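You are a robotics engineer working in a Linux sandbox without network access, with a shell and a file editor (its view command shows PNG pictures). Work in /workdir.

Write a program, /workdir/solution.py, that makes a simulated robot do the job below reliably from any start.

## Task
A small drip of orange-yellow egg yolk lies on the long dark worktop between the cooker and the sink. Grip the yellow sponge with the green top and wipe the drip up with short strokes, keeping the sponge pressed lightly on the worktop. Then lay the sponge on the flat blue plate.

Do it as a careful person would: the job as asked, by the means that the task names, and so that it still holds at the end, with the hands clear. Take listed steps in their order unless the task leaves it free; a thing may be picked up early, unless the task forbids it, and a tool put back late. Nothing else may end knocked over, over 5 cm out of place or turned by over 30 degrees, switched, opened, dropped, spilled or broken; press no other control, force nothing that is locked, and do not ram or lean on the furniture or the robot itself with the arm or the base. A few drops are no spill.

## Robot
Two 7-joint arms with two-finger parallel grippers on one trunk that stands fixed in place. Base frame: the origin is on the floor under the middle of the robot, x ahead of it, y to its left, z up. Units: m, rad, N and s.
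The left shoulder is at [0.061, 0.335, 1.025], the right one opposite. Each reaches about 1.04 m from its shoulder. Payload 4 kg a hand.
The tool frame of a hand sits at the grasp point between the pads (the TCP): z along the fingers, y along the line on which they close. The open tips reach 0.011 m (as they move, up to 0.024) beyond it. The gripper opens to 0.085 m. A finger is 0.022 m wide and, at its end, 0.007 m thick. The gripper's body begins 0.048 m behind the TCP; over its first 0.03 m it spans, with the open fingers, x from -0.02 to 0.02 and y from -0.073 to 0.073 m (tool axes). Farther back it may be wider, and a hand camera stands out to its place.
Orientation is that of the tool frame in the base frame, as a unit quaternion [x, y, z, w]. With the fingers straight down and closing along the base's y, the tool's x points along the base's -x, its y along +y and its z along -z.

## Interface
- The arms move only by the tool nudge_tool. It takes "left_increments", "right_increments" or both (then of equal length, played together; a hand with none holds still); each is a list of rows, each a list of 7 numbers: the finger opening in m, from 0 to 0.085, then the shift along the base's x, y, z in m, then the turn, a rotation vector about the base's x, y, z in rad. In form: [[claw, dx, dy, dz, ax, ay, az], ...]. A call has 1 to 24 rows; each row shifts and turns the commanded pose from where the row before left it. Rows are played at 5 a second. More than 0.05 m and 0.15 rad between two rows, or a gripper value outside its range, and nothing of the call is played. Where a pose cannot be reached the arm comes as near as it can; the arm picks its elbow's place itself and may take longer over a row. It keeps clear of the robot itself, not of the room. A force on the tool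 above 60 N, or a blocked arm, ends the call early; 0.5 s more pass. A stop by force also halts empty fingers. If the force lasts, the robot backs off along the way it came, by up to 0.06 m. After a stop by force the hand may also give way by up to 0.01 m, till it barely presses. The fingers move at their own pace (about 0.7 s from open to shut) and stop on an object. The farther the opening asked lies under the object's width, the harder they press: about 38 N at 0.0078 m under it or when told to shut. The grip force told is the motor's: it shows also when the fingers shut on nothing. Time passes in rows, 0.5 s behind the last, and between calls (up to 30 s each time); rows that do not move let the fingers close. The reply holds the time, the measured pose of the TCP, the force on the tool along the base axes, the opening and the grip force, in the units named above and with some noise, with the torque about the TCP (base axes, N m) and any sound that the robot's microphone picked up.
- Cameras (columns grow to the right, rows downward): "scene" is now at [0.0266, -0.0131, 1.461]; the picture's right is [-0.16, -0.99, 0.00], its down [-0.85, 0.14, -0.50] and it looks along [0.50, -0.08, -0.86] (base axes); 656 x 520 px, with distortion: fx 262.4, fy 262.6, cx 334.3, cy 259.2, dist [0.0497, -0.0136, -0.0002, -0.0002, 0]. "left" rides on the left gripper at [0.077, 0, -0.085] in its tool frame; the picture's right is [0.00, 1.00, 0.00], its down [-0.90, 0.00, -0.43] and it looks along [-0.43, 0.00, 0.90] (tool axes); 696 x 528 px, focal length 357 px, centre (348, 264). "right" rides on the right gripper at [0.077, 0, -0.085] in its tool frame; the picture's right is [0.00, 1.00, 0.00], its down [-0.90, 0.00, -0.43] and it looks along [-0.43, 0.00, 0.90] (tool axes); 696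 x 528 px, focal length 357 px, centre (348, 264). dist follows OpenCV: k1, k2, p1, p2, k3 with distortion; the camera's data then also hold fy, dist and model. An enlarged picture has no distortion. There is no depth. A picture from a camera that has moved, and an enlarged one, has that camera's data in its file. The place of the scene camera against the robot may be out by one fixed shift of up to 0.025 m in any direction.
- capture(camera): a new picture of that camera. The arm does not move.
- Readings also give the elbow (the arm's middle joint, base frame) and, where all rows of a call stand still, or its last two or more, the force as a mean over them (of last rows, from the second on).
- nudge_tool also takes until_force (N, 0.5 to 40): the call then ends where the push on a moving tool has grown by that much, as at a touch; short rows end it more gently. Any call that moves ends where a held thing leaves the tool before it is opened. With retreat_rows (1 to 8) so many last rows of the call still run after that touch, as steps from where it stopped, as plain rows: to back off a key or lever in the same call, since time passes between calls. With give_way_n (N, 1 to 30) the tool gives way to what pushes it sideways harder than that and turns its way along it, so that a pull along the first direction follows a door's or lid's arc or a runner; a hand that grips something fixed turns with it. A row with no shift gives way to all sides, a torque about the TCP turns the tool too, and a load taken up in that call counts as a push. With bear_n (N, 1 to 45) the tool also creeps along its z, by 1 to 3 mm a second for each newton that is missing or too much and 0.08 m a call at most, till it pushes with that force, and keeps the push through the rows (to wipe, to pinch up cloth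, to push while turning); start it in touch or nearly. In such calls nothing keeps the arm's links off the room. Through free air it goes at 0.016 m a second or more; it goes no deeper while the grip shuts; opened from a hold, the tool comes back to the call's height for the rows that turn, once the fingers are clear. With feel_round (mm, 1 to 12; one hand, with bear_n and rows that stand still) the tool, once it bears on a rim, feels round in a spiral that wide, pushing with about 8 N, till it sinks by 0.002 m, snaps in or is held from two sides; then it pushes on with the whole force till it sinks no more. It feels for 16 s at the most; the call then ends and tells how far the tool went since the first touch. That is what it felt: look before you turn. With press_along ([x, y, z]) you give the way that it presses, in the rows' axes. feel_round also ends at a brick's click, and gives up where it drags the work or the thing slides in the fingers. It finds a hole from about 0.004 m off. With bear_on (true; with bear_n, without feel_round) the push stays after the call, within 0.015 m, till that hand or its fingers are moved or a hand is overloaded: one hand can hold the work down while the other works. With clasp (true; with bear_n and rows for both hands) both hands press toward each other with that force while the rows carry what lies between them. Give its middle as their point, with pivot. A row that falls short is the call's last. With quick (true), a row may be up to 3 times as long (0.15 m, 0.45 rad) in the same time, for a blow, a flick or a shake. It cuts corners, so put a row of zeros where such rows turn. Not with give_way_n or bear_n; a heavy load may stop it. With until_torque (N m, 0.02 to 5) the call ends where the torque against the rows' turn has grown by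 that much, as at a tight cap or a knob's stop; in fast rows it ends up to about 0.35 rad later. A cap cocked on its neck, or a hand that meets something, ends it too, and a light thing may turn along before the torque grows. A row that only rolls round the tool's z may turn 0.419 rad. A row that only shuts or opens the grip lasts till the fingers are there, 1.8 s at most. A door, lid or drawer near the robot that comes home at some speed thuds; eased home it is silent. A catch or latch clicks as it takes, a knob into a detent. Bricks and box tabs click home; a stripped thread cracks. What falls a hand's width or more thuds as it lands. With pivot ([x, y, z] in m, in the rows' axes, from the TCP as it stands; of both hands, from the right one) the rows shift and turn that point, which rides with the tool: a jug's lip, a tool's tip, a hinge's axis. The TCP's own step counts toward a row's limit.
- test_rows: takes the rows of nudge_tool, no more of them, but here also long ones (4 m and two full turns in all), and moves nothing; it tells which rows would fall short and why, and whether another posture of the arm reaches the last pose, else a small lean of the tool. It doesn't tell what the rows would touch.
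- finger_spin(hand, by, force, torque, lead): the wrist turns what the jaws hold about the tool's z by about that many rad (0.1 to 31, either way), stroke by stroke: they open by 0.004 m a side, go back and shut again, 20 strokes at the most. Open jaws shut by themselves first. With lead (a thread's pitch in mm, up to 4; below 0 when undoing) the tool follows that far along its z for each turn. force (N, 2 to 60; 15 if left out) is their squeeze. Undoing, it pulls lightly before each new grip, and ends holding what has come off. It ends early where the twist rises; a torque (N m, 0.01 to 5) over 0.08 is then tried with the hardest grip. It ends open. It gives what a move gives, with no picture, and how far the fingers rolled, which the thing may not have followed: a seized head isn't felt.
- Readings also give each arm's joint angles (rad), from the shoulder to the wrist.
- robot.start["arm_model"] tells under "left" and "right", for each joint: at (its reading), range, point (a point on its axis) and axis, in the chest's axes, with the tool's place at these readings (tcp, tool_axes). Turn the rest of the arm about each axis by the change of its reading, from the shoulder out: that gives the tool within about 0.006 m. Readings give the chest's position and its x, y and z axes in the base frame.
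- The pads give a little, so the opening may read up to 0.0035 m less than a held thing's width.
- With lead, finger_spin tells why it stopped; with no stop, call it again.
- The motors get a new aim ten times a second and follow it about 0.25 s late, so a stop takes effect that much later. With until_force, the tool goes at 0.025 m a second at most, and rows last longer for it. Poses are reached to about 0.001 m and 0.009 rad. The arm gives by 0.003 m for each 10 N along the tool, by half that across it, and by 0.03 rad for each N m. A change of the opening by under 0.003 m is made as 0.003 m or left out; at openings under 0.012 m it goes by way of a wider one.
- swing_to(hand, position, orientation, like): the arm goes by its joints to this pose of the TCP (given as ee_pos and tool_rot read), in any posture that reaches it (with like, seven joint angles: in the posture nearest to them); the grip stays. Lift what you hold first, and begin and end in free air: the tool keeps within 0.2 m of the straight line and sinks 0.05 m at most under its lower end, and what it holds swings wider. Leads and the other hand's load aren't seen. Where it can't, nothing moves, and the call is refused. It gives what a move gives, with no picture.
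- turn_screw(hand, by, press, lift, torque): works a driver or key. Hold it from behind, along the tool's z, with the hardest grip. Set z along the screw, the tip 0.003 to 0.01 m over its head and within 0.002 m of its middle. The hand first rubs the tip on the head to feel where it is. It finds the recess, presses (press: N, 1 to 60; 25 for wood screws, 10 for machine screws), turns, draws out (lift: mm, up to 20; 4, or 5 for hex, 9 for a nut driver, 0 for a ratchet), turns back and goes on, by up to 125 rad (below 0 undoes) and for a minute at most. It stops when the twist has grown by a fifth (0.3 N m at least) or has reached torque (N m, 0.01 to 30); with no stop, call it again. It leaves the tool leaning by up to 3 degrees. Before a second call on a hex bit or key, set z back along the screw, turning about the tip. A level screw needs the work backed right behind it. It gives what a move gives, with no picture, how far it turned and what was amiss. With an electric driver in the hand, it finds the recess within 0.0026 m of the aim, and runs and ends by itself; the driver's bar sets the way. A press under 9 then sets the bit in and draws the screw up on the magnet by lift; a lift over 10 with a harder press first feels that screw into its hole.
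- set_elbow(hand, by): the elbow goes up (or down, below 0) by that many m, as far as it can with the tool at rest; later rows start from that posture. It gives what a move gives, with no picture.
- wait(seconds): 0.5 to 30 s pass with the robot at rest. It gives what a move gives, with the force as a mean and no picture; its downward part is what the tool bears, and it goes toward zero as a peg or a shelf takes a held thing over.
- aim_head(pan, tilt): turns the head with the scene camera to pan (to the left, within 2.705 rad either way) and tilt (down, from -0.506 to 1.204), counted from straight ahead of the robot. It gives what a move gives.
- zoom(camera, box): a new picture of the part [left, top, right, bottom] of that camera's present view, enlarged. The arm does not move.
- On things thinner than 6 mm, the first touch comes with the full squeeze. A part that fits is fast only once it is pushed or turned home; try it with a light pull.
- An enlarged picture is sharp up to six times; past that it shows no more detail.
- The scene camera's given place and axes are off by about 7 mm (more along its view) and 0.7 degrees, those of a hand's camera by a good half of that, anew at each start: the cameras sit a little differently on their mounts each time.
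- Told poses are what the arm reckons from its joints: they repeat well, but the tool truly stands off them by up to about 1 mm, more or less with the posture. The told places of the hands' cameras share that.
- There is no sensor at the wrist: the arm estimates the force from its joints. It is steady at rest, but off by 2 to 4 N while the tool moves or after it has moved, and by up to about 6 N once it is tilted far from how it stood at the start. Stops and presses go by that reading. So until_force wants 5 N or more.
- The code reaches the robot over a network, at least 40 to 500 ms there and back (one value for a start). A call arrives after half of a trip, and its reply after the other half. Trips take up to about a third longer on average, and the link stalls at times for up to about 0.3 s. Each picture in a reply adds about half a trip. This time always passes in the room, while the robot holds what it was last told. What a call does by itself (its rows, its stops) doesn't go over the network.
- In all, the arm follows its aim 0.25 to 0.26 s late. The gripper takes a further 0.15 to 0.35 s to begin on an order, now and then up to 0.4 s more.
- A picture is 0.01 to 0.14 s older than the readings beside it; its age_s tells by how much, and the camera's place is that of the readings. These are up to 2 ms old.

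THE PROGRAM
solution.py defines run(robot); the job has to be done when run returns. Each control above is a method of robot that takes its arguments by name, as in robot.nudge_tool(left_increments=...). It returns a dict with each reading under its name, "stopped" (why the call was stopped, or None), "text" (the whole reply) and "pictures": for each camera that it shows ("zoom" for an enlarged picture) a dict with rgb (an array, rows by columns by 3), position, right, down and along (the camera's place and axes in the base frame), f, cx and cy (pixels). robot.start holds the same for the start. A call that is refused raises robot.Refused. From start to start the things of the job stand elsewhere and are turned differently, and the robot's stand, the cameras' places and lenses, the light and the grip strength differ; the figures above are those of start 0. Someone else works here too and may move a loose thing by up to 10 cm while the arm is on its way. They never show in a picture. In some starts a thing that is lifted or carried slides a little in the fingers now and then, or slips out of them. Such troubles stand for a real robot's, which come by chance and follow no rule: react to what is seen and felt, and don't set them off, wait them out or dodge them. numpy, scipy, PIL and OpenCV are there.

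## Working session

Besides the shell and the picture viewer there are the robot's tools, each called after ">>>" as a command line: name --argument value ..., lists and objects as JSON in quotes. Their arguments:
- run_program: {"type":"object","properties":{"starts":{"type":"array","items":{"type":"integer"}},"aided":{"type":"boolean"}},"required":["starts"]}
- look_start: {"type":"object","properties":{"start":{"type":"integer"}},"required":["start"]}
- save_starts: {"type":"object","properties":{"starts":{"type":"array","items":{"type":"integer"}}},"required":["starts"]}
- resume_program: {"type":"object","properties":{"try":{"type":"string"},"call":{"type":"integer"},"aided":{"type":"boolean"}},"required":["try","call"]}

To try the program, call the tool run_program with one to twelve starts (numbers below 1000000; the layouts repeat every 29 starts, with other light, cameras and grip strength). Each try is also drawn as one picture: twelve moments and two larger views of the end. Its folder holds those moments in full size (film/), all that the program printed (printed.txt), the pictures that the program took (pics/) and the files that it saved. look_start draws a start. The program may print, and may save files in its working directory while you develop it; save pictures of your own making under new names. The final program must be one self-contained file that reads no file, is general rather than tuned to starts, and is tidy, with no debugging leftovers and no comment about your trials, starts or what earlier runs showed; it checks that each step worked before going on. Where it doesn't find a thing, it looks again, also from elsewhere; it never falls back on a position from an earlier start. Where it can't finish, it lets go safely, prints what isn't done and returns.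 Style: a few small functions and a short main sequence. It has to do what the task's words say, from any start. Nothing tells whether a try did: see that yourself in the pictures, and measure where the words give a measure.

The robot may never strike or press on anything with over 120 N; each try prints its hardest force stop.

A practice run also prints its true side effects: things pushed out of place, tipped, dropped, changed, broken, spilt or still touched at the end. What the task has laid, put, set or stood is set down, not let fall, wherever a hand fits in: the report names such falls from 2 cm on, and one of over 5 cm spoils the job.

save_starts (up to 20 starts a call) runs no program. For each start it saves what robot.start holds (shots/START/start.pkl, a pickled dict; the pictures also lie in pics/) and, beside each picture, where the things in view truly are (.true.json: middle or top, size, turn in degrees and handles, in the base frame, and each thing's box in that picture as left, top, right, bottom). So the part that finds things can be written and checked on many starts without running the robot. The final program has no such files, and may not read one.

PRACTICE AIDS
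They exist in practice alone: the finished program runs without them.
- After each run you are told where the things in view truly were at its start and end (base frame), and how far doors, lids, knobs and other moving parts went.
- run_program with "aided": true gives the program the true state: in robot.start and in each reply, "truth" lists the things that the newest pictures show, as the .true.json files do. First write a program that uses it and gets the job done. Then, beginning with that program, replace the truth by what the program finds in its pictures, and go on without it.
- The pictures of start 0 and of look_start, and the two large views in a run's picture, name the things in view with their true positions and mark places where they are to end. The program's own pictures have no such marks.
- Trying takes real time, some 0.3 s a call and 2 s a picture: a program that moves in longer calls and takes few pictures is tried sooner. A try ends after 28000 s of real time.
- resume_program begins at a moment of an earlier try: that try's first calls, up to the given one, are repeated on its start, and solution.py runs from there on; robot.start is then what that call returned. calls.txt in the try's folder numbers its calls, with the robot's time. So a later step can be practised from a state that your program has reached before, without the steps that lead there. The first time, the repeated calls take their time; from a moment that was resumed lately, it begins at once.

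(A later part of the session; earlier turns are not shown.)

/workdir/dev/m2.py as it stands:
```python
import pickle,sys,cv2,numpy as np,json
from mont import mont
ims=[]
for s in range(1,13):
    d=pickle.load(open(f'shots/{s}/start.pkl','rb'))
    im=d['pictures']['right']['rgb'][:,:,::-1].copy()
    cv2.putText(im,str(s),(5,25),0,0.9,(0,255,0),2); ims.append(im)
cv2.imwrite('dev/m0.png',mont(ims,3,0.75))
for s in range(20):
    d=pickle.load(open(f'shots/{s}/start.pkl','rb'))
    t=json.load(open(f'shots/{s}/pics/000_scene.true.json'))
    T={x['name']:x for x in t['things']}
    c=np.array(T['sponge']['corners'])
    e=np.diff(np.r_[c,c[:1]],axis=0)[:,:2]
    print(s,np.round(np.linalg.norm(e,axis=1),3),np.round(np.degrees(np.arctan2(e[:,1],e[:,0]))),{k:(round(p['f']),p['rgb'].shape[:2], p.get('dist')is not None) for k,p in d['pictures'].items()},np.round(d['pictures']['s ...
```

View /workdir/dev/m0.png

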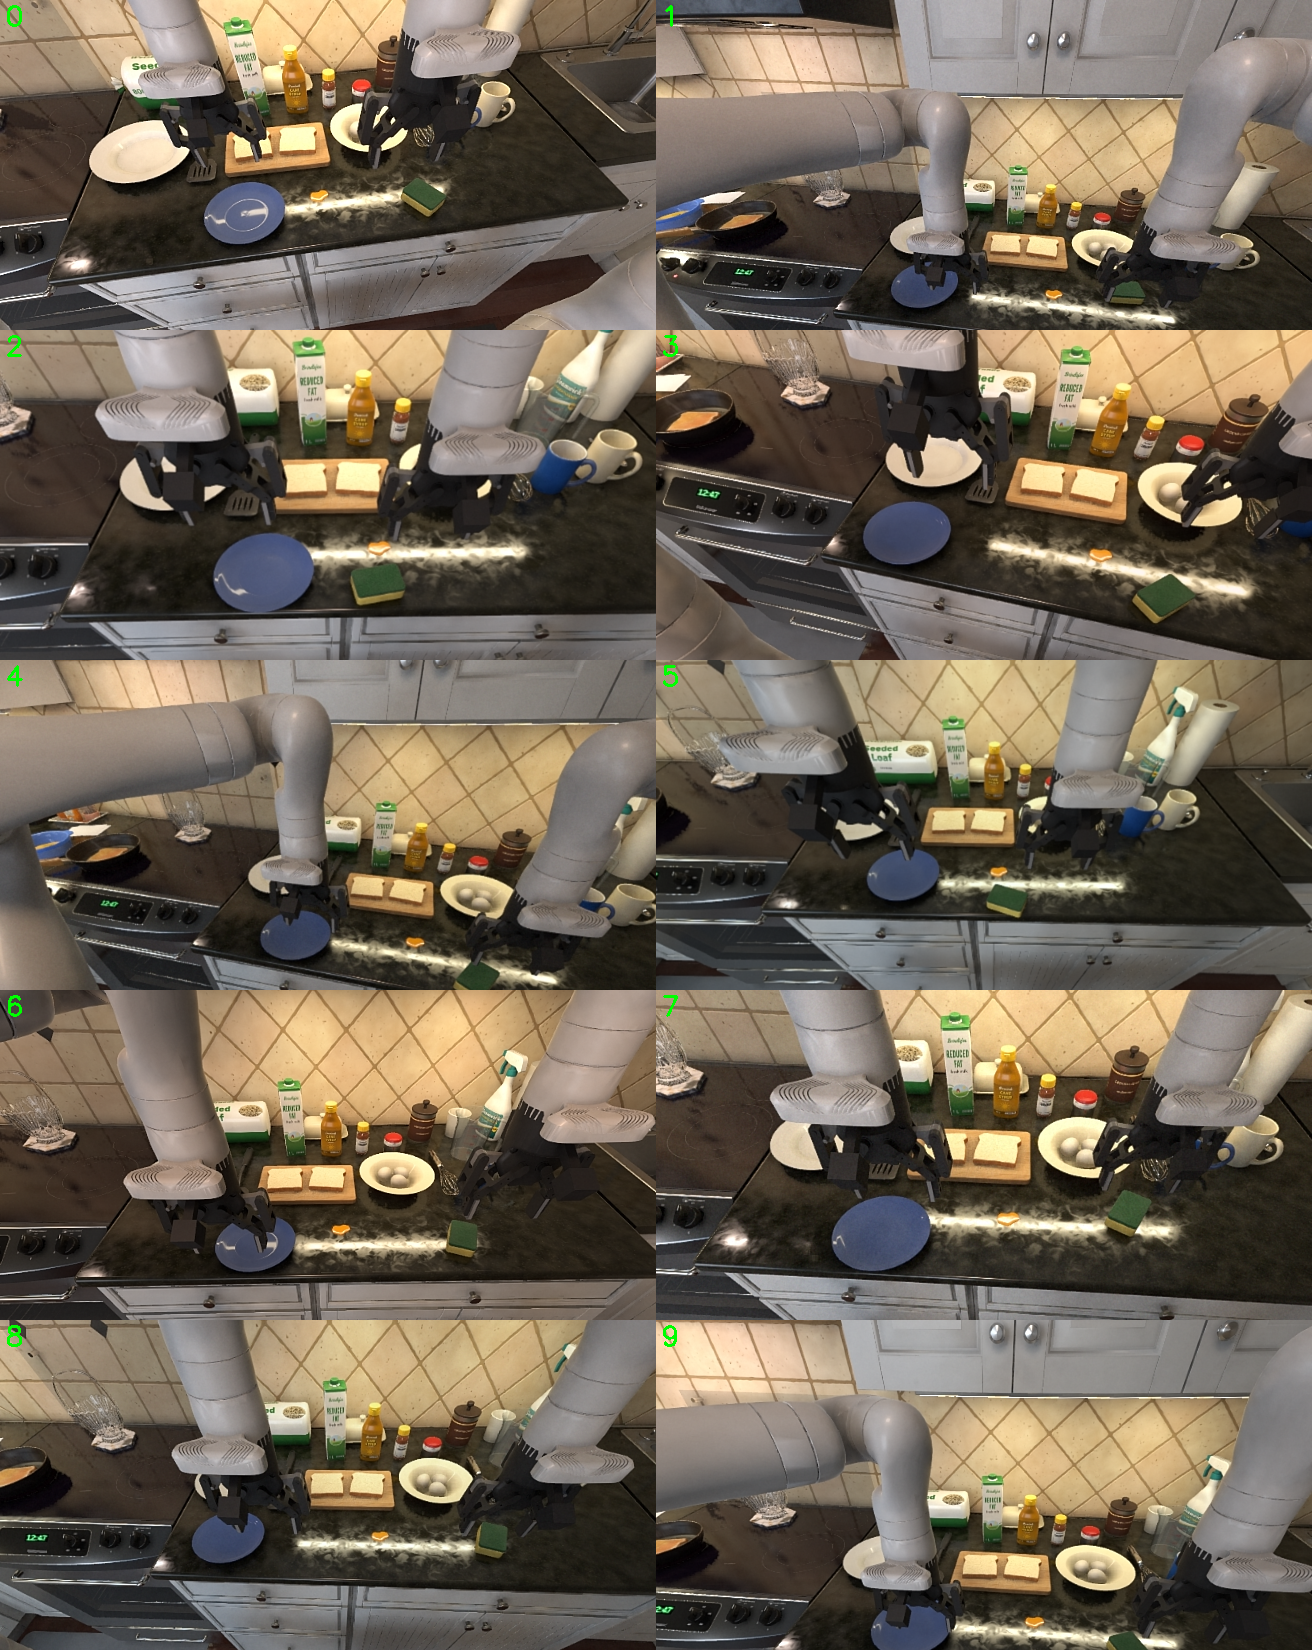

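```bash
cd /workdir; echo $PYTHONPATH; python3 dev/m2.py
```

```text
0 [0.06  0.089 0.06  0.09 ] [ 126. -145.  -55.   35.] {'scene': (262, (520, 656), True), 'right': (357, (528, 696), False), 'left': (357, (528, 696), False)} [ 0.03 -0.01  1.46] [0.0, 1.0, 0.0, 0.0] [0.368, 0.021, -0.157, 1.41, 0.003, 1.712, 2.616]
1 [0.09 0.06 0.09 0.06] [  94. -176.  -86.    4.] {'scene': (258, (520, 656), True), 'right': (357, (528, 696), False), 'left': (357, (528, 696), False)} [0.05 0.02 1.5 ] [0.0, 1.0, 0.0, 0.001] [-0.271, 0.232, -0.824, 1.342, 0.173, 1.637, 2.615]
2 [0.09 0.06 0.09 0.06] [ 101. -169.  -79.   11.] {'scene': (335, (520, 656), True), 'right': (357, (528, 696), False), 'left': (357, (528, 696), False)} [ 0.03 -0.    1.47] [0.001, 1.0, 0.0, 0.0] [0.307, 0.124, -0.347, 1.405, 0.042, 1.621, 2.491]
3 [0.09 0.06 0.09 0.06] [ 135. -136.  -45.   44.] {'scene': (310, (520, 656), True), 'right': (357, (528, 696), False), 'left': (357, (528, 696), False)} [0.03 0.02 1.47] [0.001, 1.0, 0.0, 0.001] [-0.407, 0.257, -1.002, 1.346, 0.216, 1.653, 2.578]
4 [0.089 0.06  0.089 0.06 ] [ 148. -122.  -32.   58.] {'scene': (279, (520, 656), True), 'right': (357, (528, 696), False), 'left': (357, (528, 696), False)} [0.05 0.03 1.49] [-0.001, 1.0, 0.001, 0.0] [-0.272, 0.311, -0.925, 1.436, 0.246, 1.517, 2.499]
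5 [0.06  0.089 0.06  0.09 ] [ 159. -111.  -21.   69.] {'scene': (252, (520, 656), True), 'right': (357, (528, 696), False), 'left': (357, (528, 696), False)} [0.03 0.   1.47] [0.0, 1.0, 0.0, 0.0] [0.648, 0.171, -0.009, 1.316, 0.002, 1.655, 2.485]
6 [0.089 0.06  0.09  0.06 ] [ 159. -111.  -21.   69.] {'scene': (296, (520, 656), True), 'right': (357, (528, 696), False), 'left': (357, (528, 696), False)} [ 0.05 -0.    1.48] [0.0, 1.0, 0.0, 0.0] [2.079, -0.422, 1.262, 1.389, 0.421, 1.862, 2.426]
7 [0.09  0.059 0.091 0.06 ] [ 150. -120.  -31.   60.] {'scene': (328, (520, 656), True), 'right': (357, (528, 696), False), 'left': (357, (528, 696), False)} [0.04 0.01 1.47] [0.0, 1.0, 0.0, 0.0] [-0.106, 0.234, -0.646, 1.358, 0.14, 1.595, 2.618]
8 [0.089 0.059 0.089 0.059] [ 160. -110.  -20.   70.] {'scene': (254, (520, 656), True), 'right': (357, (528, 696), False), 'left': (357, (528, 696), False)} [0.03 0.01 1.47] [0.0, 1.0, 0.0, 0.001] [-0.894, 0.387, -1.623, 1.475, 0.391, 1.679, 2.452]
9 [0.061 0.09  0.061 0.09 ] [ 112. -158.  -68.   22.] {'scene': (302, (520, 656), True), 'right': (357, (528, 696), False), 'left': (357, (528, 696), False)} [0.06 0.01 1.5 ] [-0.001, 1.0, 0.0, 0.001] [-0.716, 0.33, -1.417, 1.372, 0.33, 1.709, 2.499]
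10 [0.09 0.06 0.09 0.06] [ 141. -130.  -39.   51.] {'scene': (256, (520, 656), True), 'right': (357, (528, 696), False), 'left': (357, (528, 696), False)} [0.05 0.02 1.5 ] [0.0, 1.0, 0.0, 0.0] [-0.618, 0.084, 0.098, 1.414, -0.009, 1.644, -2.426]
11 [0.09  0.059 0.09  0.059] [  97. -173.  -83.    7.] {'scene': (257, (520, 656), True), 'right': (357, (528, 696), False), 'left': (357, (528, 696), False)} [0.02 0.   1.46] [0.001, 1.0, -0.001, -0.001] [0.607, 0.098, 0.021, 1.346, -0.002, 1.702, 2.552]
12 [0.059 0.09  0.059 0.09 ] [ 144. -125.  -36.   55.] {'scene': (255, (520, 656), True), 'right': (357, (528, 696), False), 'left': (357, (528, 696), False)} [0.03 0.03 1.47] [0.0, 1.0, 0.0, 0.0] [0.084, 0.319, -0.56, 1.346, 0.168, 1.524, 2.512]
13 [0.09 0.06 0.09 0.06] [ 135. -136.  -45.   44.] {'scene': (274, (520, 656), True), 'right': (357, (528, 696), False), 'left': (357, (528, 696), False)} [0.03 0.02 1.47] [0.0, 1.0, 0.0, 0.0] [0.557, 0.082, -0.026, 1.374, 0.002, 1.686, 2.56]
14 [0.06  0.089 0.059 0.089] [175. -94.  -5.  85.] {'scene': (291, (520, 656), True), 'right': (357, (528, 696), False), 'left': (357, (528, 696), False)} [0.05 0.02 1.49] [0.0, 1.0, 0.001, 0.001] [0.19, 0.326, -0.459, 1.213, 0.143, 1.632, 2.522]
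15 [0.061 0.09  0.06  0.089] [ 142. -127.  -37.   53.] {'scene': (306, (520, 656), True), 'right': (357, (528, 696), False), 'left': (357, (528, 696), False)} [0.05 0.01 1.49] [0.0, 1.0, 0.0, 0.001] [-0.105, 0.267, -0.682, 1.429, 0.168, 1.503, 2.569]
16 [0.09  0.06  0.089 0.06 ] [ 89. 179. -91.  -2.] {'scene': (299, (520, 656), True), 'right': (357, (528, 696), False), 'left': (357, (528, 696), False)} [0.05 0.02 1.49] [0.001, 1.0, 0.0, 0.002] [-0.45, 0.244, -1.023, 1.349, 0.209, 1.658, 2.599]
17 [0.09  0.06  0.089 0.06 ] [ 105. -165.  -74.   15.] {'scene': (316, (520, 656), True), 'right': (357, (528, 696), False), 'left': (357, (528, 696), False)} [0.04 0.01 1.47] [0.0, 1.0, 0.0, -0.001] [0.173, 0.096, -0.452, 1.408, 0.042, 1.648, 2.522]
18 [0.09 0.06 0.09 0.06] [172. -99.  -8.  81.] {'scene': (320, (520, 656), True), 'right': (357, (528, 696), False), 'left': (357, (528, 696), False)} [0.04 0.01 1.48] [0.001, 1.0, 0.0, 0.0] [0.564, -0.005, 0.065, 1.389, 0.0, 1.758, 2.641]
19 [0.059 0.09  0.059 0.09 ] [ 164. -106.  -16.   74.] {'scene': (268, (520, 656), True), 'right': (357, (528, 696), False), 'left': (357, (528, 696), False)} [0.04 0.02 1.47] [0.0, 1.0, 0.001, 0.0] [-0.515, 0.307, -1.182, 1.393, 0.283, 1.627, 2.508]
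```

View /workdir/dev/m0.png

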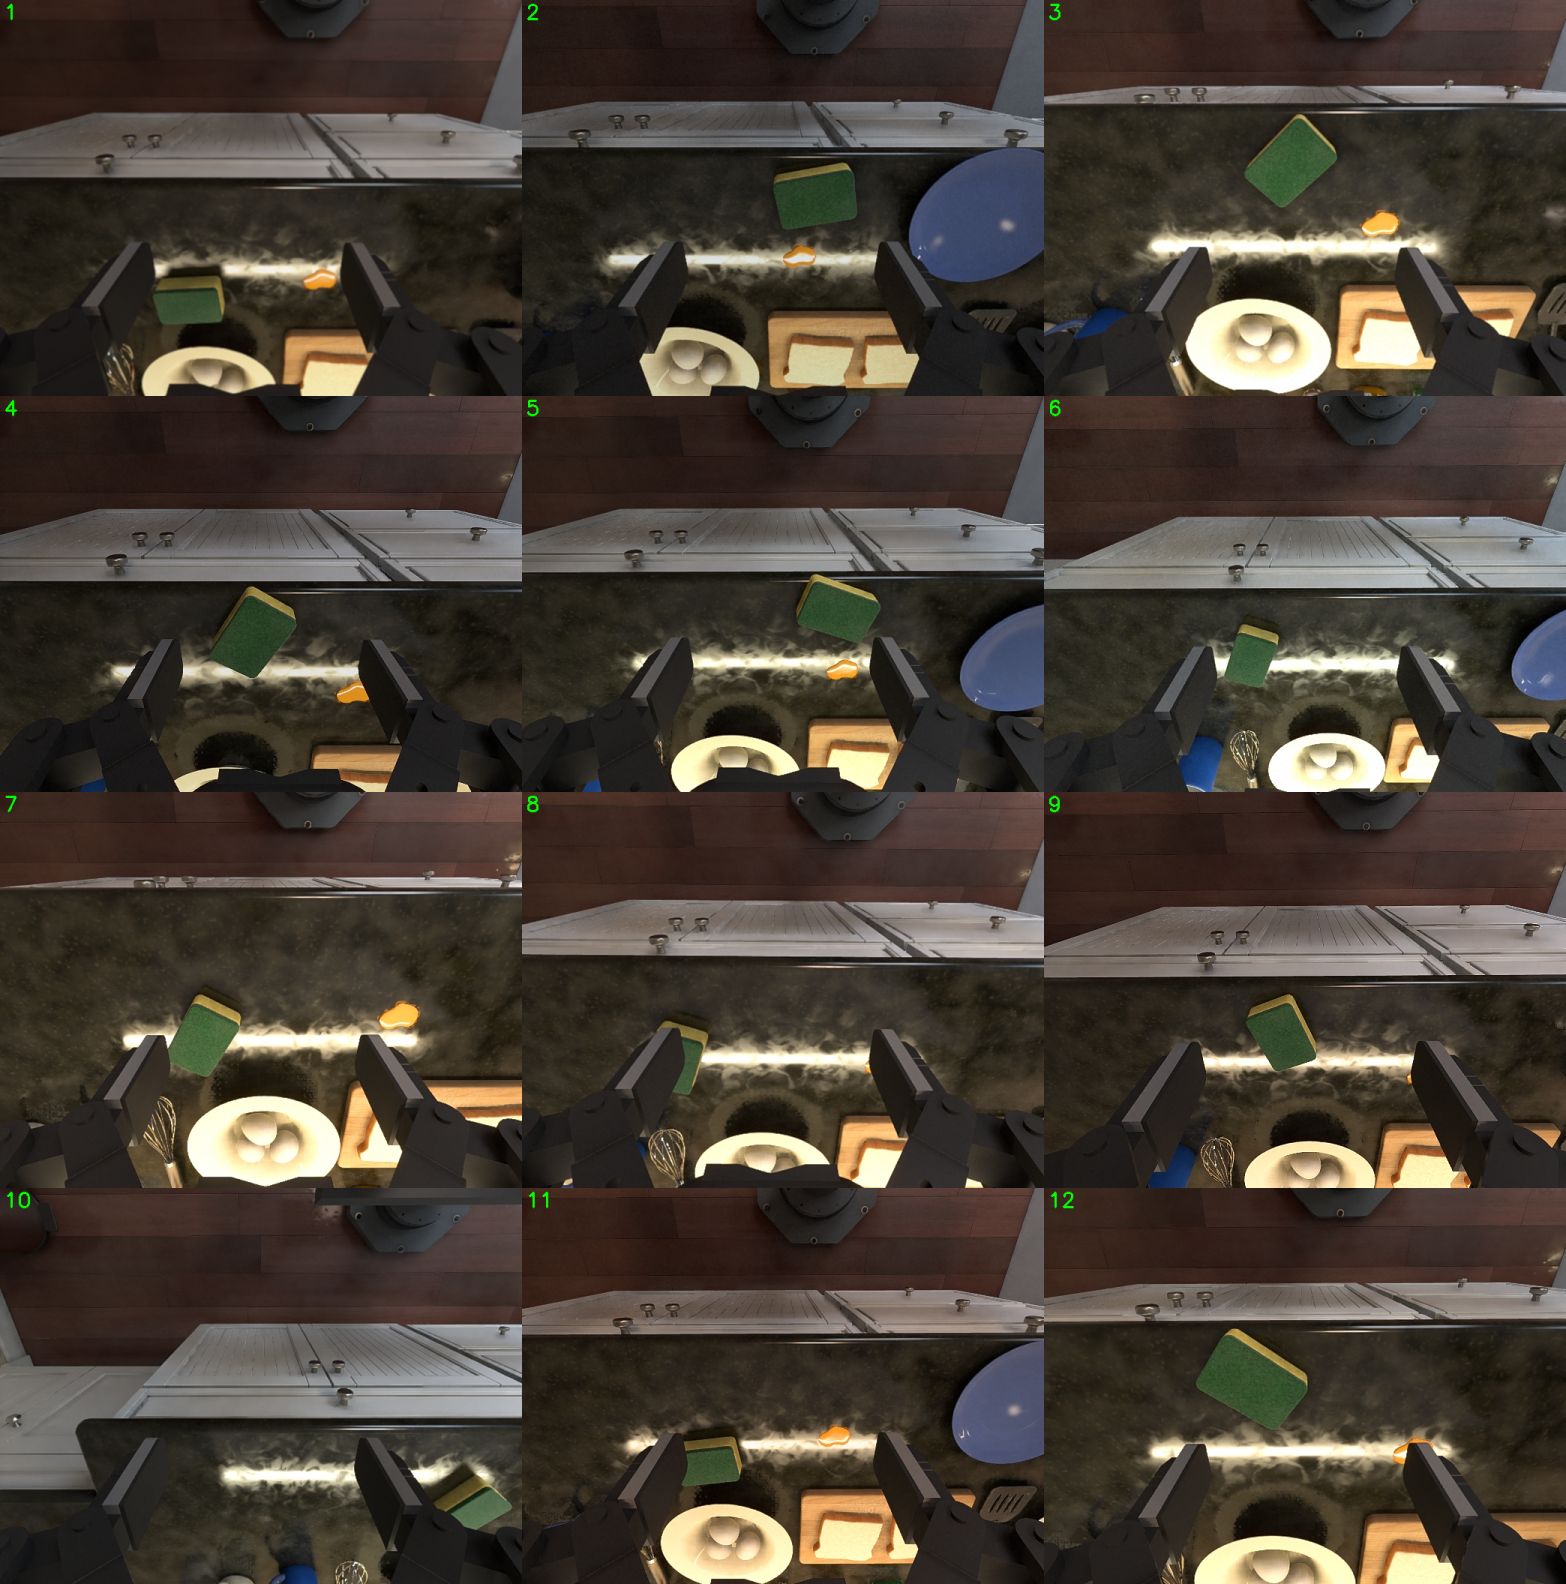

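```bash
cd /workdir; cat > dev/rect.py <<'E'
import pickle,sys,cv2,numpy as np,json
from mont import mont
def project(p,P):
    d=P-np.asarray(p['position']); z=d@p['along']; z=np.where(z>0.02,z,np.nan)
    x=d@p['right']/z; y=d@p['down']/z
    if p.get('dist') is not None:
        k1,k2,p1,p2,k3=p['dist']; r=x*x+y*y; g=1+k1*r+k2*r*r+k3*r**3
        g=np.where(r<3.5,g,np.nan)
        x,y=x*g+2*p1*x*y+p2*(r+2*x*x),y*g+p1*(r+2*y*y)+2*p2*x*y
    return p['cx']+p['f']*x,p['cy']+p.get('fy',p['f'])*y
def top(p,z,x0=0.3,x1=0.9,y0=-0.6,y1=0.65,s=0.002):
    X,Y=np.meshgrid(np.arange(x1,x0,-s),np.arange(y1,y0,-s),indexing='ij')
    u,v=project(p,np.dstack([X,Y,np.full_like(X,z)]))
    return cv2.remap(p['rgb'],np.nan_to_num(u,nan=-9).astype('f4'),np.nan_to_num(v,nan=-9).astype('f4'),cv2.INTER_LINEAR),X,Y
if __name__=='__main__':
  for s in range(20):
    d=pickle.load(open(f'shots/{s}/start.pkl','rb'))
    out=[]
    for c in('scene','right','left'):
        im,X,Y=top(d['pictures'][c],0.914)
        h=cv2.cvtColor(im,cv2.COLOR_RGB2HSV)
        m=(h[...,0]>10)&(h[...,0]<23)&(h[...,1]>140)&(h[...,2]>170)
        n,l,st,ce=cv2.connectedComponentsWithStats(cv2.morphologyEx(m.astype('u1'),cv2.MORPH_CLOSE,np.ones((7,7))))
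        b=[(X[l==i].mean(),Y[l==i].mean(),st[i,4]*4,np.median(h[(l==i)&m],axis=0)) for i in range(1,n) if st[i,4]>60]
        if b:
            b=min(b,key=lambda b:b[0]); out.append(f'{c} {b[0]:.3f} {b[1]:.3f} a{b[2]} {b[3]}')
            if c=='scene': out.append('R %.2f L %.2f'%(np.hypot(b[0]-.061,b[1]+.335),np.hypot(b[0]-.061,b[1]-.335)))
    print(s,' | '.join(out))
E
python3 dev/rect.py
```

```text
0 scene 0.552 -0.053 a1528 [ 19. 190. 243.] | R 0.57 L 0.63 | right 0.529 -0.050 a1004 [ 17. 185. 246.] | left 0.535 -0.050 a1464 [ 19. 215. 254.]
1 scene 0.635 -0.091 a1284 [ 17. 200. 228.] | R 0.62 L 0.72 | right 0.632 -0.107 a1408 [ 17. 192. 236.] | left 0.639 -0.108 a1356 [ 19. 224. 202.]
2 scene 0.533 -0.103 a764 [ 17. 174. 229.] | R 0.53 L 0.64 | right 0.529 -0.103 a880 [ 17. 201. 196.] | left 0.532 -0.094 a1248 [ 17.  194.5 230. ]
3 scene 0.540 -0.110 a1416 [ 17. 187. 241.] | R 0.53 L 0.65 | right 0.531 -0.099 a1544 [ 20. 179. 254.] | left 0.525 -0.096 a1312 [ 17. 201. 236.]
4 scene 0.660 -0.053 a1224 [ 17.  212.5 210.5] | R 0.66 L 0.71 | right 0.629 -0.050 a1108 [ 18. 219. 219.] | left 0.623 -0.055 a800 [ 17. 201. 231.]
5 scene 0.595 -0.014 a1180 [ 18. 202. 221.] | R 0.62 L 0.64 | right 0.575 -0.001 a1344 [ 18. 199. 246.] | left 0.585 0.014 a280 [ 17. 179. 233.]
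6 scene 0.637 -0.026 a1380 [ 17. 209. 242.] | R 0.65 L 0.68 | right 0.852 -0.051 a1184 [ 15. 181. 189.] | left 0.640 -0.042 a520 [ 19. 218. 230.]
7 scene 0.537 -0.000 a896 [ 18. 177. 227.] | R 0.58 L 0.58 | right 0.520 -0.238 a444 [ 22. 150. 179.] | left 0.574 -0.237 a476 [ 22. 168. 180.]
8 scene 0.571 -0.099 a1228 [ 18. 197. 223.] | R 0.56 L 0.67 | right 0.719 -0.110 a1556 [ 16. 143. 248.] | left 0.575 -0.108 a384 [ 17.  190.5 224.5]
9 scene 0.620 -0.055 a1292 [ 17. 203. 224.] | R 0.63 L 0.68 | right 0.777 0.220 a928 [ 15. 151. 205.] | left 0.632 -0.061 a820 [ 17. 220. 238.]
10 scene 0.656 -0.042 a1228 [ 17. 208. 209.] | R 0.66 L 0.70 | left 0.633 -0.059 a1172 [ 17. 198. 216.]
11 scene 0.534 -0.059 a1164 [ 17.  201.5 209.5] | R 0.55 L 0.62 | right 0.527 -0.051 a1352 [ 17. 194. 252.] | left 0.528 -0.048 a1396 [ 21. 199. 254.]
12 scene 0.574 0.011 a1376 [ 17. 200. 230.] | R 0.62 L 0.61 | right 0.445 -0.191 a276 [ 22. 152. 181.] | left 0.717 0.019 a496 [ 17. 142. 196.]
13 scene 0.593 -0.051 a1544 [ 18. 202. 247.] | R 0.60 L 0.66 | right 0.582 -0.053 a1400 [ 17. 193. 234.] | left 0.578 -0.048 a864 [ 18. 188. 229.]
14 scene 0.561 -0.058 a1256 [ 17. 181. 220.] | R 0.57 L 0.64 | right 0.577 -0.047 a1360 [ 18. 183. 239.] | left 0.577 -0.041 a808 [ 18. 186. 220.]
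15 scene 0.556 -0.050 a1156 [ 17. 177. 202.] | R 0.57 L 0.63 | right 0.586 -0.061 a648 [ 19.  185.5 251. ] | left 0.715 -0.045 a412 [ 16. 141. 200.]
16 scene 0.574 -0.059 a1216 [ 18. 184. 235.] | R 0.58 L 0.65 | right 0.578 -0.054 a552 [ 17. 185. 247.] | left 0.585 -0.062 a1524 [ 18. 192. 236.]
17 scene 0.581 0.004 a1312 [ 18. 196. 226.] | R 0.62 L 0.62 | right 0.581 -0.006 a952 [ 18. 196. 242.] | left 0.584 0.011 a648 [ 17.  190.  218.5]
18 scene 0.629 -0.025 a1156 [ 17. 210. 200.] | R 0.65 L 0.67 | right 0.633 -0.049 a1344 [ 18. 220. 229.] | left 0.629 -0.037 a736 [ 17. 203. 240.]
19 scene 0.628 -0.030 a1400 [ 17.  201.5 233. ] | R 0.64 L 0.67 | right 0.634 -0.067 a432 [ 18.  194.5 232. ] | left 0.638 -0.044 a876 [ 19. 210. 252.]
```

```bash
cd /workdir; cat > solution.py <<'E'
import numpy as np, cv2
from scipy.spatial.transform import Rotation as Rot
UP=np.array([0,0,1.])
SH={'left':np.array([.061,.335]),'right':np.array([.061,-.335])}
def wrap(a): return (a+np.pi)%(2*np.pi)-np.pi
def frame(psi,lean):
    h=np.array([np.cos(psi),np.sin(psi),0])
    return Rot.from_matrix(np.c_[np.cos(lean)*h+np.sin(lean)*UP,np.cross(h,UP),np.sin(lean)*h-np.cos(lean)*UP])
def az(hand,p):
    d=p[:2]-SH[hand]; return np.arctan2(d[1],d[0])
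class Arm:
    def __init__(s,robot,hand):
        s.r=robot; s.h=hand; s.last=robot.start; s.claw=0.085
    def pose(s):
        return np.array(s.last[s.h+'_ee_pos']),Rot.from_quat(s.last[s.h+'_tool_rot'])
    def play(s,rows,tag='',**k):
        for i in range(0,len(rows),24):
            s.last=r=s.r.nudge_tool(**{s.h+'_increments':[list(map(float,x)) for x in rows[i:i+24]]},**k)
        print(tag,r['time_s'],r[s.h+'_ee_pos'],'F',r[s.h+'_contact_force'],'T',r[s.h+'_ft_torque'],'w',r[s.h+'_gripper_width'],r[s.h+'_finger_force'],r['stopped'],list(r['pictures']))
        return r
    def go(s,p,psi,lean,step=0.04,**k):
        p0,R0=s.pose(); M=R0.as_matrix(); h=np.cross(UP,M[:,1]); psi0=np.arctan2(h[1],h[0]); l0=np.arcsin(M[2,0])
        p=np.array(p); a0=az(s.h,p0); a1=az(s.h,p)
        psi0=a0+wrap(psi0-a0); psi=a1+wrap(psi-a1)
        n=int(max(np.linalg.norm(p-p0)/step,np.hypot(psi-psi0,lean-l0)/0.13))+1
        rows=[];R=R0
        for i in range(1,n+1):
            t=i/n; Rn=frame(psi0+t*(psi-psi0),l0+t*(lean-l0))
            rows.append([s.claw,*((p-p0)/n),*(Rn*R.inv()).as_rotvec()]); R=Rn
        return s.play(rows,'go %s'%np.round(p,4),**k)
    def shift(s,d,n=1,still=0,tag='shift',**k):
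        return s.play([[s.claw,*(np.array(d)/n),0,0,0]]*n+[[s.claw,0,0,0,0,0,0]]*still,tag,**k)
def run(robot):
    T={t['name']:t for t in (robot.start['truth'] if isinstance(robot.start['truth'],list) else robot.start['truth']['things'])}
    c=np.array(T['sponge']['corners'])[:,:2]; e=[c[1]-c[0],c[2]-c[1]]; e=max(e,key=np.linalg.norm)
    mid=np.array(T['sponge']['centre']); psi=np.arctan2(e[1],e[0])
    if np.cos(psi-az('right',mid))<0: psi+=np.pi
    L=Arm(robot,'left'); R=Arm(robot,'right'); lean=np.radians(30)
    r=L.go([.36,.5,1.15],0.3,lean); print(r['text'])
    h=np.array([np.cos(psi),np.sin(psi),0])
    g=np.r_[mid[:2],0.946]-0.005*h
    r=R.go(g+0.15*UP,psi,lean); print(r['text']); robot.capture(camera='right'); robot.capture(camera='scene')
    R.go(g+0.05*UP,psi,lean); robot.capture(camera='right')
    R.go(g,psi,lean,0.015); robot.capture(camera='right')
    for w in (.064,.060,.056,.052,.048):
        R.claw=w; R.shift([0,0,0],still=4,tag='claw %.3f'%w)
    robot.capture(camera='right')
    robot.zoom(camera='scene',box=[370,150,480,240])
    R.shift([0,0,0.03],3,still=3); robot.capture(camera='right'); robot.zoom(camera='scene',box=[370,150,480,240])
    R.shift([0,0,-0.026],4,still=3)
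    for i in range(11):
        r=R.shift([0,0,-0.001],1,still=3,tag='press')
        if abs(r['right_contact_force'][2])>15: break
    print(r['text'])
    robot.capture(camera='right'); robot.zoom(camera='scene',box=[370,150,480,240])
    R.shift([0,0,0.04],3,still=3)
    d=np.array([.532,-.05,0.946]); psi=az('right',d); h=np.array([np.cos(psi),np.sin(psi),0])
    R.go(d+0.03*UP-0.09*h,psi,lean); robot.capture(camera='right')
    R.go(d+0.008*UP-0.005*h,psi,lean)
    R.shift([0,0,-0.02],10,until_force=5,tag='touch')
    R.shift([0,0,0],still=4)
    for k in range(3):
        z=R.pose()[0][2]
        rows=[[R.claw,*(h*x),0,0,0] for x in (.01,.01,-.01,-.01,-.01,-.01,.01,.01)]
        R.play(rows,'wipe'); R.shift([0,0,0],still=3); robot.capture(camera='right')
        R.shift([0,0,.03],2); R.shift(-0.09*h,3);  robot.capture(camera='right'); robot.zoom(camera='scene',box=[270,150,380,240])
        R.shift(0.09*h,3); R.shift([0,0,-.03],5)
    R.shift([0,0,.05],2)
    p=np.array(T['side plate']['centre']); p[2]=0.946+0.04; psi=az('right',p)
    R.go(p,psi,lean); robot.capture(camera='right')
    R.shift([0,0,-0.04],20,until_force=5,tag='touch')
    R.claw=.085; R.shift([0,0,0],still=4); R.shift([0,0,.12],4); robot.capture(camera='right')
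E
```

```text
(no output)
```

>>> run_program --starts '[0]' --aided true

```text
start 0: the program ran to its end; ended at 92 s after 73 calls; force stops 0; side effects: none; picture: runs/002_start0/film.png
truly, at the start (base frame, m): sponge middle [0.466, -0.315, 0.93]; side plate middle [0.492, 0.141, 0.924], turned 6.0 degrees; bread slice middle [0.737, 0.117, 0.938]; wooden board middle [0.735, 0.05, 0.922], turned -90.0 degrees; bread slice middle [0.738, -0.016, 0.938]; drawer cabinet top drawer middle [0.598, 0.299, 0.782], slid to 0.0 (shut 0.0, open 0.4); turner middle [0.79, 0.265, 0.924], turned 180.0 degrees
truly, at the end (base frame, m): sponge middle [0.496, 0.145, 0.936]; side plate middle [0.492, 0.141, 0.924], turned 6.0 degrees; bread slice middle [0.737, 0.117, 0.938]; wooden board middle [0.735, 0.05, 0.922], turned -90.0 degrees; bread slice middle [0.738, -0.016, 0.938]; front right burner knob middle [0.5, 0.668, 0.901], turned to 0.0 degrees (shut 0.0, open 300.0); drawer cabinet top drawer middle [0.598, 0.299, 0.782], slid to 0.0 (shut 0.0, open 0.4); turner middle [0.79, 0.265, 0.924], turned 180.0 degrees; rear right burner knob middle [0.5, 0.757, 0.901], turned to 0.0 degrees (shut 0.0, open 300.0); dinner plate middle [0.765, 0.43, 0.926], turned -90.0 degrees
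truly, parts that move: drawer cabinet top drawer slides from 0 (shut) to 400 (open) mm: 0 at the start, 0 to 0 on the way, 0 at the end; front right burner knob turns from 0 (shut) to 300 (open) degrees: 0 at the start, 0 to 0 on the way, 0 at the end; rear right burner knob turns from 0 (shut) to 300 (open) degrees: 0 at the start, 0 to 0 on the way, 0 at the end; wide cabinet drawer slides from 0 (shut) to 400 (open) mm: 0 at the start, 0 to 0 on the way, 0 at the end; cane syrup bottle flip lid turns from 0 (shut) to 150 (open) degrees: -0 at the start, -0 to -0 on the way, -0 at the end; drawer cabinet middle drawer slides from 0 (shut) to 400 (open) mm: 0 at the start, 0 to 0 on the way, 0 at the end
F [0.5, 0.1, 2.3] T [0.25, 0.03, -0.11] w 0.0495 5.4 None []
wipe 55.9 [0.5272, -0.0533, 0.9477] F [-0.9, -0.6, 2.3] T [0.08, -0.07, -0.07] w 0.0495 5.5 None []
shift 57.3 [0.5272, -0.0532, 0.9478] F [-0.7, -0.6, 2.2] T [0.08, -0.05, -0.08] w 0.0495 4.7 None []
shift 58.5 [0.5274, -0.0529, 0.9767] F [0.1, 0.0, -1.1] T [0.22, -0.11, -0.21] w 0.0493 3.7 None []
shift 59.7 [0.4499, -0.0996, 0.9767] F [1.2, -0.5, -0.9] T [0.36, 0.09, -0.13] w 0.0493 3.9 None []
shift 61.2 [0.5278, -0.0529, 0.9769] F [1.6, -0.4, -1.1] T [0.07, 0.0, -0.14] w 0.0493 4.4 None []
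shift 62.8 [0.5279, -0.053, 0.9485] F [0.7, 0.0, 2.7] T [0.06, 0.13, 0.04] w 0.0495 5.1 None []
wipe 65.0 [0.5262, -0.0529, 0.9474] F [0.5, -1.3, 2.5] T [-0.03, 0.05, -0.04] w 0.0495 4.7 None []
shift 66.3 [0.5262, -0.0529, 0.9474] F [0.3, -1.5, 2.3] T [0.0, 0.0, -0.03] w 0.0495 5.2 None []
shift 67.5 [0.5269, -0.0529, 0.9773] F [1.4, 0.0, -0.7] T [0.07, 0.09, -0.25] w 0.0493 4.4 None []
shift 68.7 [0.45, -0.0996, 0.9767] F [0.7, -0.1, -0.1] T [0.32, 0.23, -0.15] w 0.0493 4.0 None []
shift 70.2 [0.5276, -0.0531, 0.9763] F [1.0, 0.0, -0.4] T [-0.04, 0.04, -0.11] w 0.0493 4.6 None []
shift 71.8 [0.5274, -0.0527, 0.9487] F [1.0, 0.1, 2.2] T [0.16, 0.13, 0.01] w 0.0495 4.7 None []
wipe 74.0 [0.5266, -0.0535, 0.9473] F [0.2, -1.3, 2.2] T [0.13, 0.03, -0.04] w 0.0495 5.6 None []
shift 75.5 [0.5266, -0.0534, 0.9473] F [0.2, -1.3, 2.3] T [0.14, 0.03, -0.05] w 0.0495 5.1 None []
shift 76.6 [0.5274, -0.053, 0.9765] F [1.6, 0.0, -1.4] T [0.25, 0.14, -0.18] w 0.0493 4.0 None []
shift 77.9 [0.4499, -0.0991, 0.9766] F [1.2, 0.3, 0.2] T [0.23, 0.28, -0.07] w 0.0493 4.4 None []
shift 79.4 [0.527, -0.0529, 0.977] F [0.8, -0.3, -1.0] T [0.21, -0.11, -0.14] w 0.0493 4.3 None []
shift 81.0 [0.5279, -0.0533, 0.9487] F [1.4, -0.8, 3.0] T [0.3, 0.25, 0.05] w 0.0495 5.1 None []
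shift 82.0 [0.5273, -0.0535, 0.9974] F [1.2, -0.3, -0.4] T [0.14, 0.19, -0.28] w 0.0493 4.1 None []
go [0.492 0.141 0.986] 83.6 [0.4924, 0.1413, 0.9852] F [1.4, -0.2, -0.7] T [0.09, 0.1, -0.11] w 0.0493 4.1 None []
touch 88.4 [0.4926, 0.1419, 0.9536] F [1.2, 0.2, 2.0] T [0.12, 0.17, -0.01] w 0.0495 5.2 stopped in row 20 (right hand): the force on the tool changed by as much as was asked; the commanded pose now lies on the row's line, as far along as the tool got []
shift 90.4 [0.4925, 0.1413, 0.9526] F [1.6, -1.0, -0.2] T [0.19, 0.23, 0.1] w 0.0853 0.0 None []
shift 91.8 [0.4915, 0.1412, 1.0719] F [1.8, 1.1, -0.9] T [0.06, 0.2, -0.16] w 0.0853 0.0 None []
```

```bash
cd /workdir; grep -v "^left_\|^chest\|^head" runs/002_start0/printed.txt | head -75; ls runs/002_start0 runs/002_start0/pics | grep -v json
```

```text
go [0.36 0.5  1.15] 6.6 [0.3599, 0.5008, 1.1488] F [0.2, -1.8, 0.8] T [0.38, 0.13, 0.07] w 0.0853 0.0 None []
time_s: 6.6
right_ee_pos: [0.3351, -0.1708, 1.1796]
right_tool_rot: [0.0, 1.0, 0.0, 0.0]
right_contact_force: [0.0, -0.1, 0.7]
right_ft_torque: [-0.01, -0.09, -0.06]
right_gripper_width: 0.0853
right_finger_force: 0.0
right_joint angles: [0.368, 0.021, -0.157, 1.41, 0.003, 1.712, 2.616]
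right_elbow: [0.0691, -0.3321, 1.4451]
left joints allow a turn about the tool's z of: [4.189, -4.538]
go [ 0.4619 -0.3179  1.096 ] 11.2 [0.4611, -0.3193, 1.0961] F [0.5, -0.3, -1.2] T [0.12, 0.07, -0.13] w 0.0853 0.1 None []
time_s: 11.2
right_ee_pos: [0.4611, -0.3193, 1.0961]
right_tool_rot: [0.921, 0.291, 0.247, -0.078]
right_contact_force: [0.5, -0.3, -1.2]
right_ft_torque: [0.12, 0.07, -0.13]
right_gripper_width: 0.0853
right_finger_force: 0.1
right_joint angles: [-0.037, -0.052, 0.232, 1.881, -0.459, 1.011, 1.072]
right_elbow: [0.0389, -0.3349, 1.4448]
right joints allow a turn about the tool's z of: [4.014, -1.92]
go [ 0.4619 -0.3179  0.996 ] 12.7 [0.4611, -0.3177, 0.9952] F [0.5, 0.0, -0.6] T [0.22, 0.05, -0.06] w 0.0853 0.1 None []
go [ 0.4619 -0.3179  0.946 ] 14.2 [0.4626, -0.3175, 0.9459] F [1.0, 1.1, -0.7] T [0.0, 0.07, -0.02] w 0.0853 0.2 None []
claw 0.064 16.5 [0.4625, -0.3175, 0.9462] F [1.0, 1.1, -0.6] T [0.01, 0.09, 0.0] w 0.0645 1.0 None []
claw 0.060 18.5 [0.4623, -0.3175, 0.9467] F [1.1, 0.1, 0.3] T [0.13, 0.08, 0.02] w 0.06 2.0 None []
claw 0.056 20.5 [0.4628, -0.3177, 0.9471] F [1.0, -0.9, 1.0] T [0.2, 0.15, 0.06] w 0.0568 3.3 None []
claw 0.052 22.5 [0.4625, -0.3173, 0.9476] F [0.1, 0.0, 2.2] T [0.02, 0.1, -0.1] w 0.052 4.2 None []
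claw 0.048 24.5 [0.4625, -0.3177, 0.9476] F [0.3, -0.1, 2.7] T [0.05, 0.11, -0.09] w 0.0485 5.6 None []
shift 26.6 [0.4618, -0.3174, 0.9757] F [0.8, 0.3, -0.6] T [0.07, 0.05, -0.26] w 0.048 4.9 None []
shift 28.9 [0.4623, -0.3176, 0.951] F [1.1, 0.2, 0.6] T [0.19, 0.1, 0.04] w 0.0485 4.7 None []
press 30.3 [0.4625, -0.3178, 0.9498] F [1.7, 1.0, 2.0] T [0.05, 0.19, -0.02] w 0.0485 5.1 None []
press 31.7 [0.4627, -0.3177, 0.9493] F [1.7, -0.4, 1.7] T [0.23, 0.15, 0.06] w 0.0485 4.6 None []
press 33.1 [0.4626, -0.3178, 0.9479] F [1.2, 0.0, 2.0] T [0.19, 0.06, 0.04] w 0.0485 5.8 None []
press 34.5 [0.4626, -0.3178, 0.9479] F [1.1, -0.1, 2.1] T [0.2, 0.05, 0.05] w 0.0485 5.4 None []
press 35.9 [0.4629, -0.3174, 0.9465] F [1.2, 0.2, 3.6] T [0.13, 0.11, 0.03] w 0.0485 5.5 None []
press 37.3 [0.463, -0.3174, 0.9461] F [1.3, -0.1, 3.9] T [0.18, 0.13, 0.05] w 0.0485 5.5 None []
press 38.7 [0.4631, -0.3178, 0.9453] F [1.3, 0.5, 4.9] T [0.12, 0.13, 0.05] w 0.0488 6.1 None []
press 40.6 [0.4627, -0.3175, 0.9449] F [1.2, 0.0, 5.3] T [0.17, 0.06, -0.06] w 0.0495 5.5 None []
press 42.0 [0.463, -0.3175, 0.9442] F [0.8, 0.7, 5.4] T [0.1, 0.04, -0.09] w 0.0495 6.6 None []
press 43.4 [0.4628, -0.3174, 0.9433] F [0.6, 1.0, 7.3] T [0.04, 0.04, -0.13] w 0.05 5.4 None []
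press 44.8 [0.4632, -0.3175, 0.9428] F [0.8, 1.8, 7.6] T [-0.05, 0.1, -0.13] w 0.05 6.4 None []
time_s: 44.8
right_ee_pos: [0.4632, -0.3175, 0.9428]
right_tool_rot: [0.921, 0.287, 0.252, -0.077]
right_contact_force: [0.8, 1.8, 7.6]
right_mean force: [0.89, 1.72, 7.58]
right_ft_torque: [-0.05, 0.1, -0.13]
right_gripper_width: 0.05
right_finger_force: 6.4
right_joint angles: [-0.103, 0.166, 0.197, 2.232, -0.888, 0.578, 1.618]
right_elbow: [0.13, -0.3431, 1.4399]
right joints allow a turn about the tool's z of: [4.887, -1.571]
shift 46.9 [0.4622, -0.3179, 0.9791] F [0.9, 0.0, -0.5] T [0.25, 0.09, -0.2] w 0.0493 3.5 None []
go [ 0.455  -0.0966  0.976 ] 48.8 [0.4557, -0.0955, 0.976] F [2.1, -0.3, -0.7] T [0.14, 0.09, -0.03] w 0.0493 3.9 None []
go [ 0.5277 -0.0526  0.954 ] 50.2 [0.5277, -0.0527, 0.954] F [1.2, 0.2, -1.0] T [0.12, 0.02, -0.03] w 0.0493 3.8 None []
touch 52.1 [0.5284, -0.0529, 0.9478] F [0.6, 0.3, 2.0] T [0.24, 0.07, -0.05] w 0.0495 5.6 stopped in row 7 (right hand): the force on the tool changed by as much as was asked; the commanded pose now lies on the row's line, as far along as the tool got []
shift 53.7 [0.5279, -0.0529, 0.948] F [0.5, 0.1, 2.3] T [0.25, 0.03, -0.11] w 0.0495 5.4 None []
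wipe 55.9 [0.5272, -0.0533, 0.9477] F [-0.9, -0.6, 2.3] T [0.08, -0.07, -0.07] w 0.0495 5.5 None []
shift 57.3 [0.5272, -0.0532, 0.9478] F [-0.7, -0.6, 2.2] T [0.08, -0.05, -0.08] w 0.0495 4.7 None []
shift 58.5 [0.5274, -0.0529, 0.9767] F [0.1, 0.0, -1.1] T [0.22, -0.11, -0.21] w 0.0493 3.7 None []
shift 59.7 [0.4499, -0.0996, 0.9767] F [1.2, -0.5, -0.9] T [0.36, 0.09, -0.13] w 0.0493 3.9 None []
shift 61.2 [0.5278, -0.0529, 0.9769] F [1.6, -0.4, -1.1] T [0.07, 0.0, -0.14] w 0.0493 4.4 None []
shift 62.8 [0.5279, -0.053, 0.9485] F [0.7, 0.0, 2.7] T [0.06, 0.13, 0.04] w 0.0495 5.1 None []
wipe 65.0 [0.5262, -0.0529, 0.9474] F [0.5, -1.3, 2.5] T [-0.03, 0.05, -0.04] w 0.0495 4.7 None []
shift 66.3 [0.5262, -0.0529, 0.9474] F [0.3, -1.5, 2.3] T [0.0, 0.0, -0.03] w 0.0495 5.2 None []
shift 67.5 [0.5269, -0.0529, 0.9773] F [1.4, 0.0, -0.7] T [0.07, 0.09, -0.25] w 0.0493 4.4 None []
shift 68.7 [0.45, -0.0996, 0.9767] F [0.7, -0.1, -0.1] T [0.32, 0.23, -0.15] w 0.0493 4.0 None []
shift 70.2 [0.5276, -0.0531, 0.9763] F [1.0, 0.0, -0.4] T [-0.04, 0.04, -0.11] w 0.0493 4.6 None []
shift 71.8 [0.5274, -0.0527, 0.9487] F [1.0, 0.1, 2.2] T [0.16, 0.13, 0.01] w 0.0495 4.7 None []
wipe 74.0 [0.5266, -0.0535, 0.9473] F [0.2, -1.3, 2.2] T [0.13, 0.03, -0.04] w 0.0495 5.6 None []
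shift 75.5 [0.5266, -0.0534, 0.9473] F [0.2, -1.3, 2.3] T [0.14, 0.03, -0.05] w 0.0495 5.1 None []
shift 76.6 [0.5274, -0.053, 0.9765] F [1.6, 0.0, -1.4] T [0.25, 0.14, -0.18] w 0.0493 4.0 None []
shift 77.9 [0.4499, -0.0991, 0.9766] F [1.2, 0.3, 0.2] T [0.23, 0.28, -0.07] w 0.0493 4.4 None []
shift 79.4 [0.527, -0.0529, 0.977] F [0.8, -0.3, -1.0] T [0.21, -0.11, -0.14] w 0.0493 4.3 None []
runs/002_start0:
calls.txt
film
film.png
pics
printed.txt
solution.py

runs/002_start0/pics:
000_left.png
000_right.png
000_scene.png
006_right.png
007_scene.png
009_right.png
011_right.png
019_right.png
020_zoom.png
022_right.png
023_zoom.png
039_right.png
040_zoom.png
044_right.png
052_right.png
055_right.png
056_zoom.png
062_right.png
066_right.png
067_zoom.png
073_right.png
076_right.png
077_zoom.png
083_right.png
088_right.png
```

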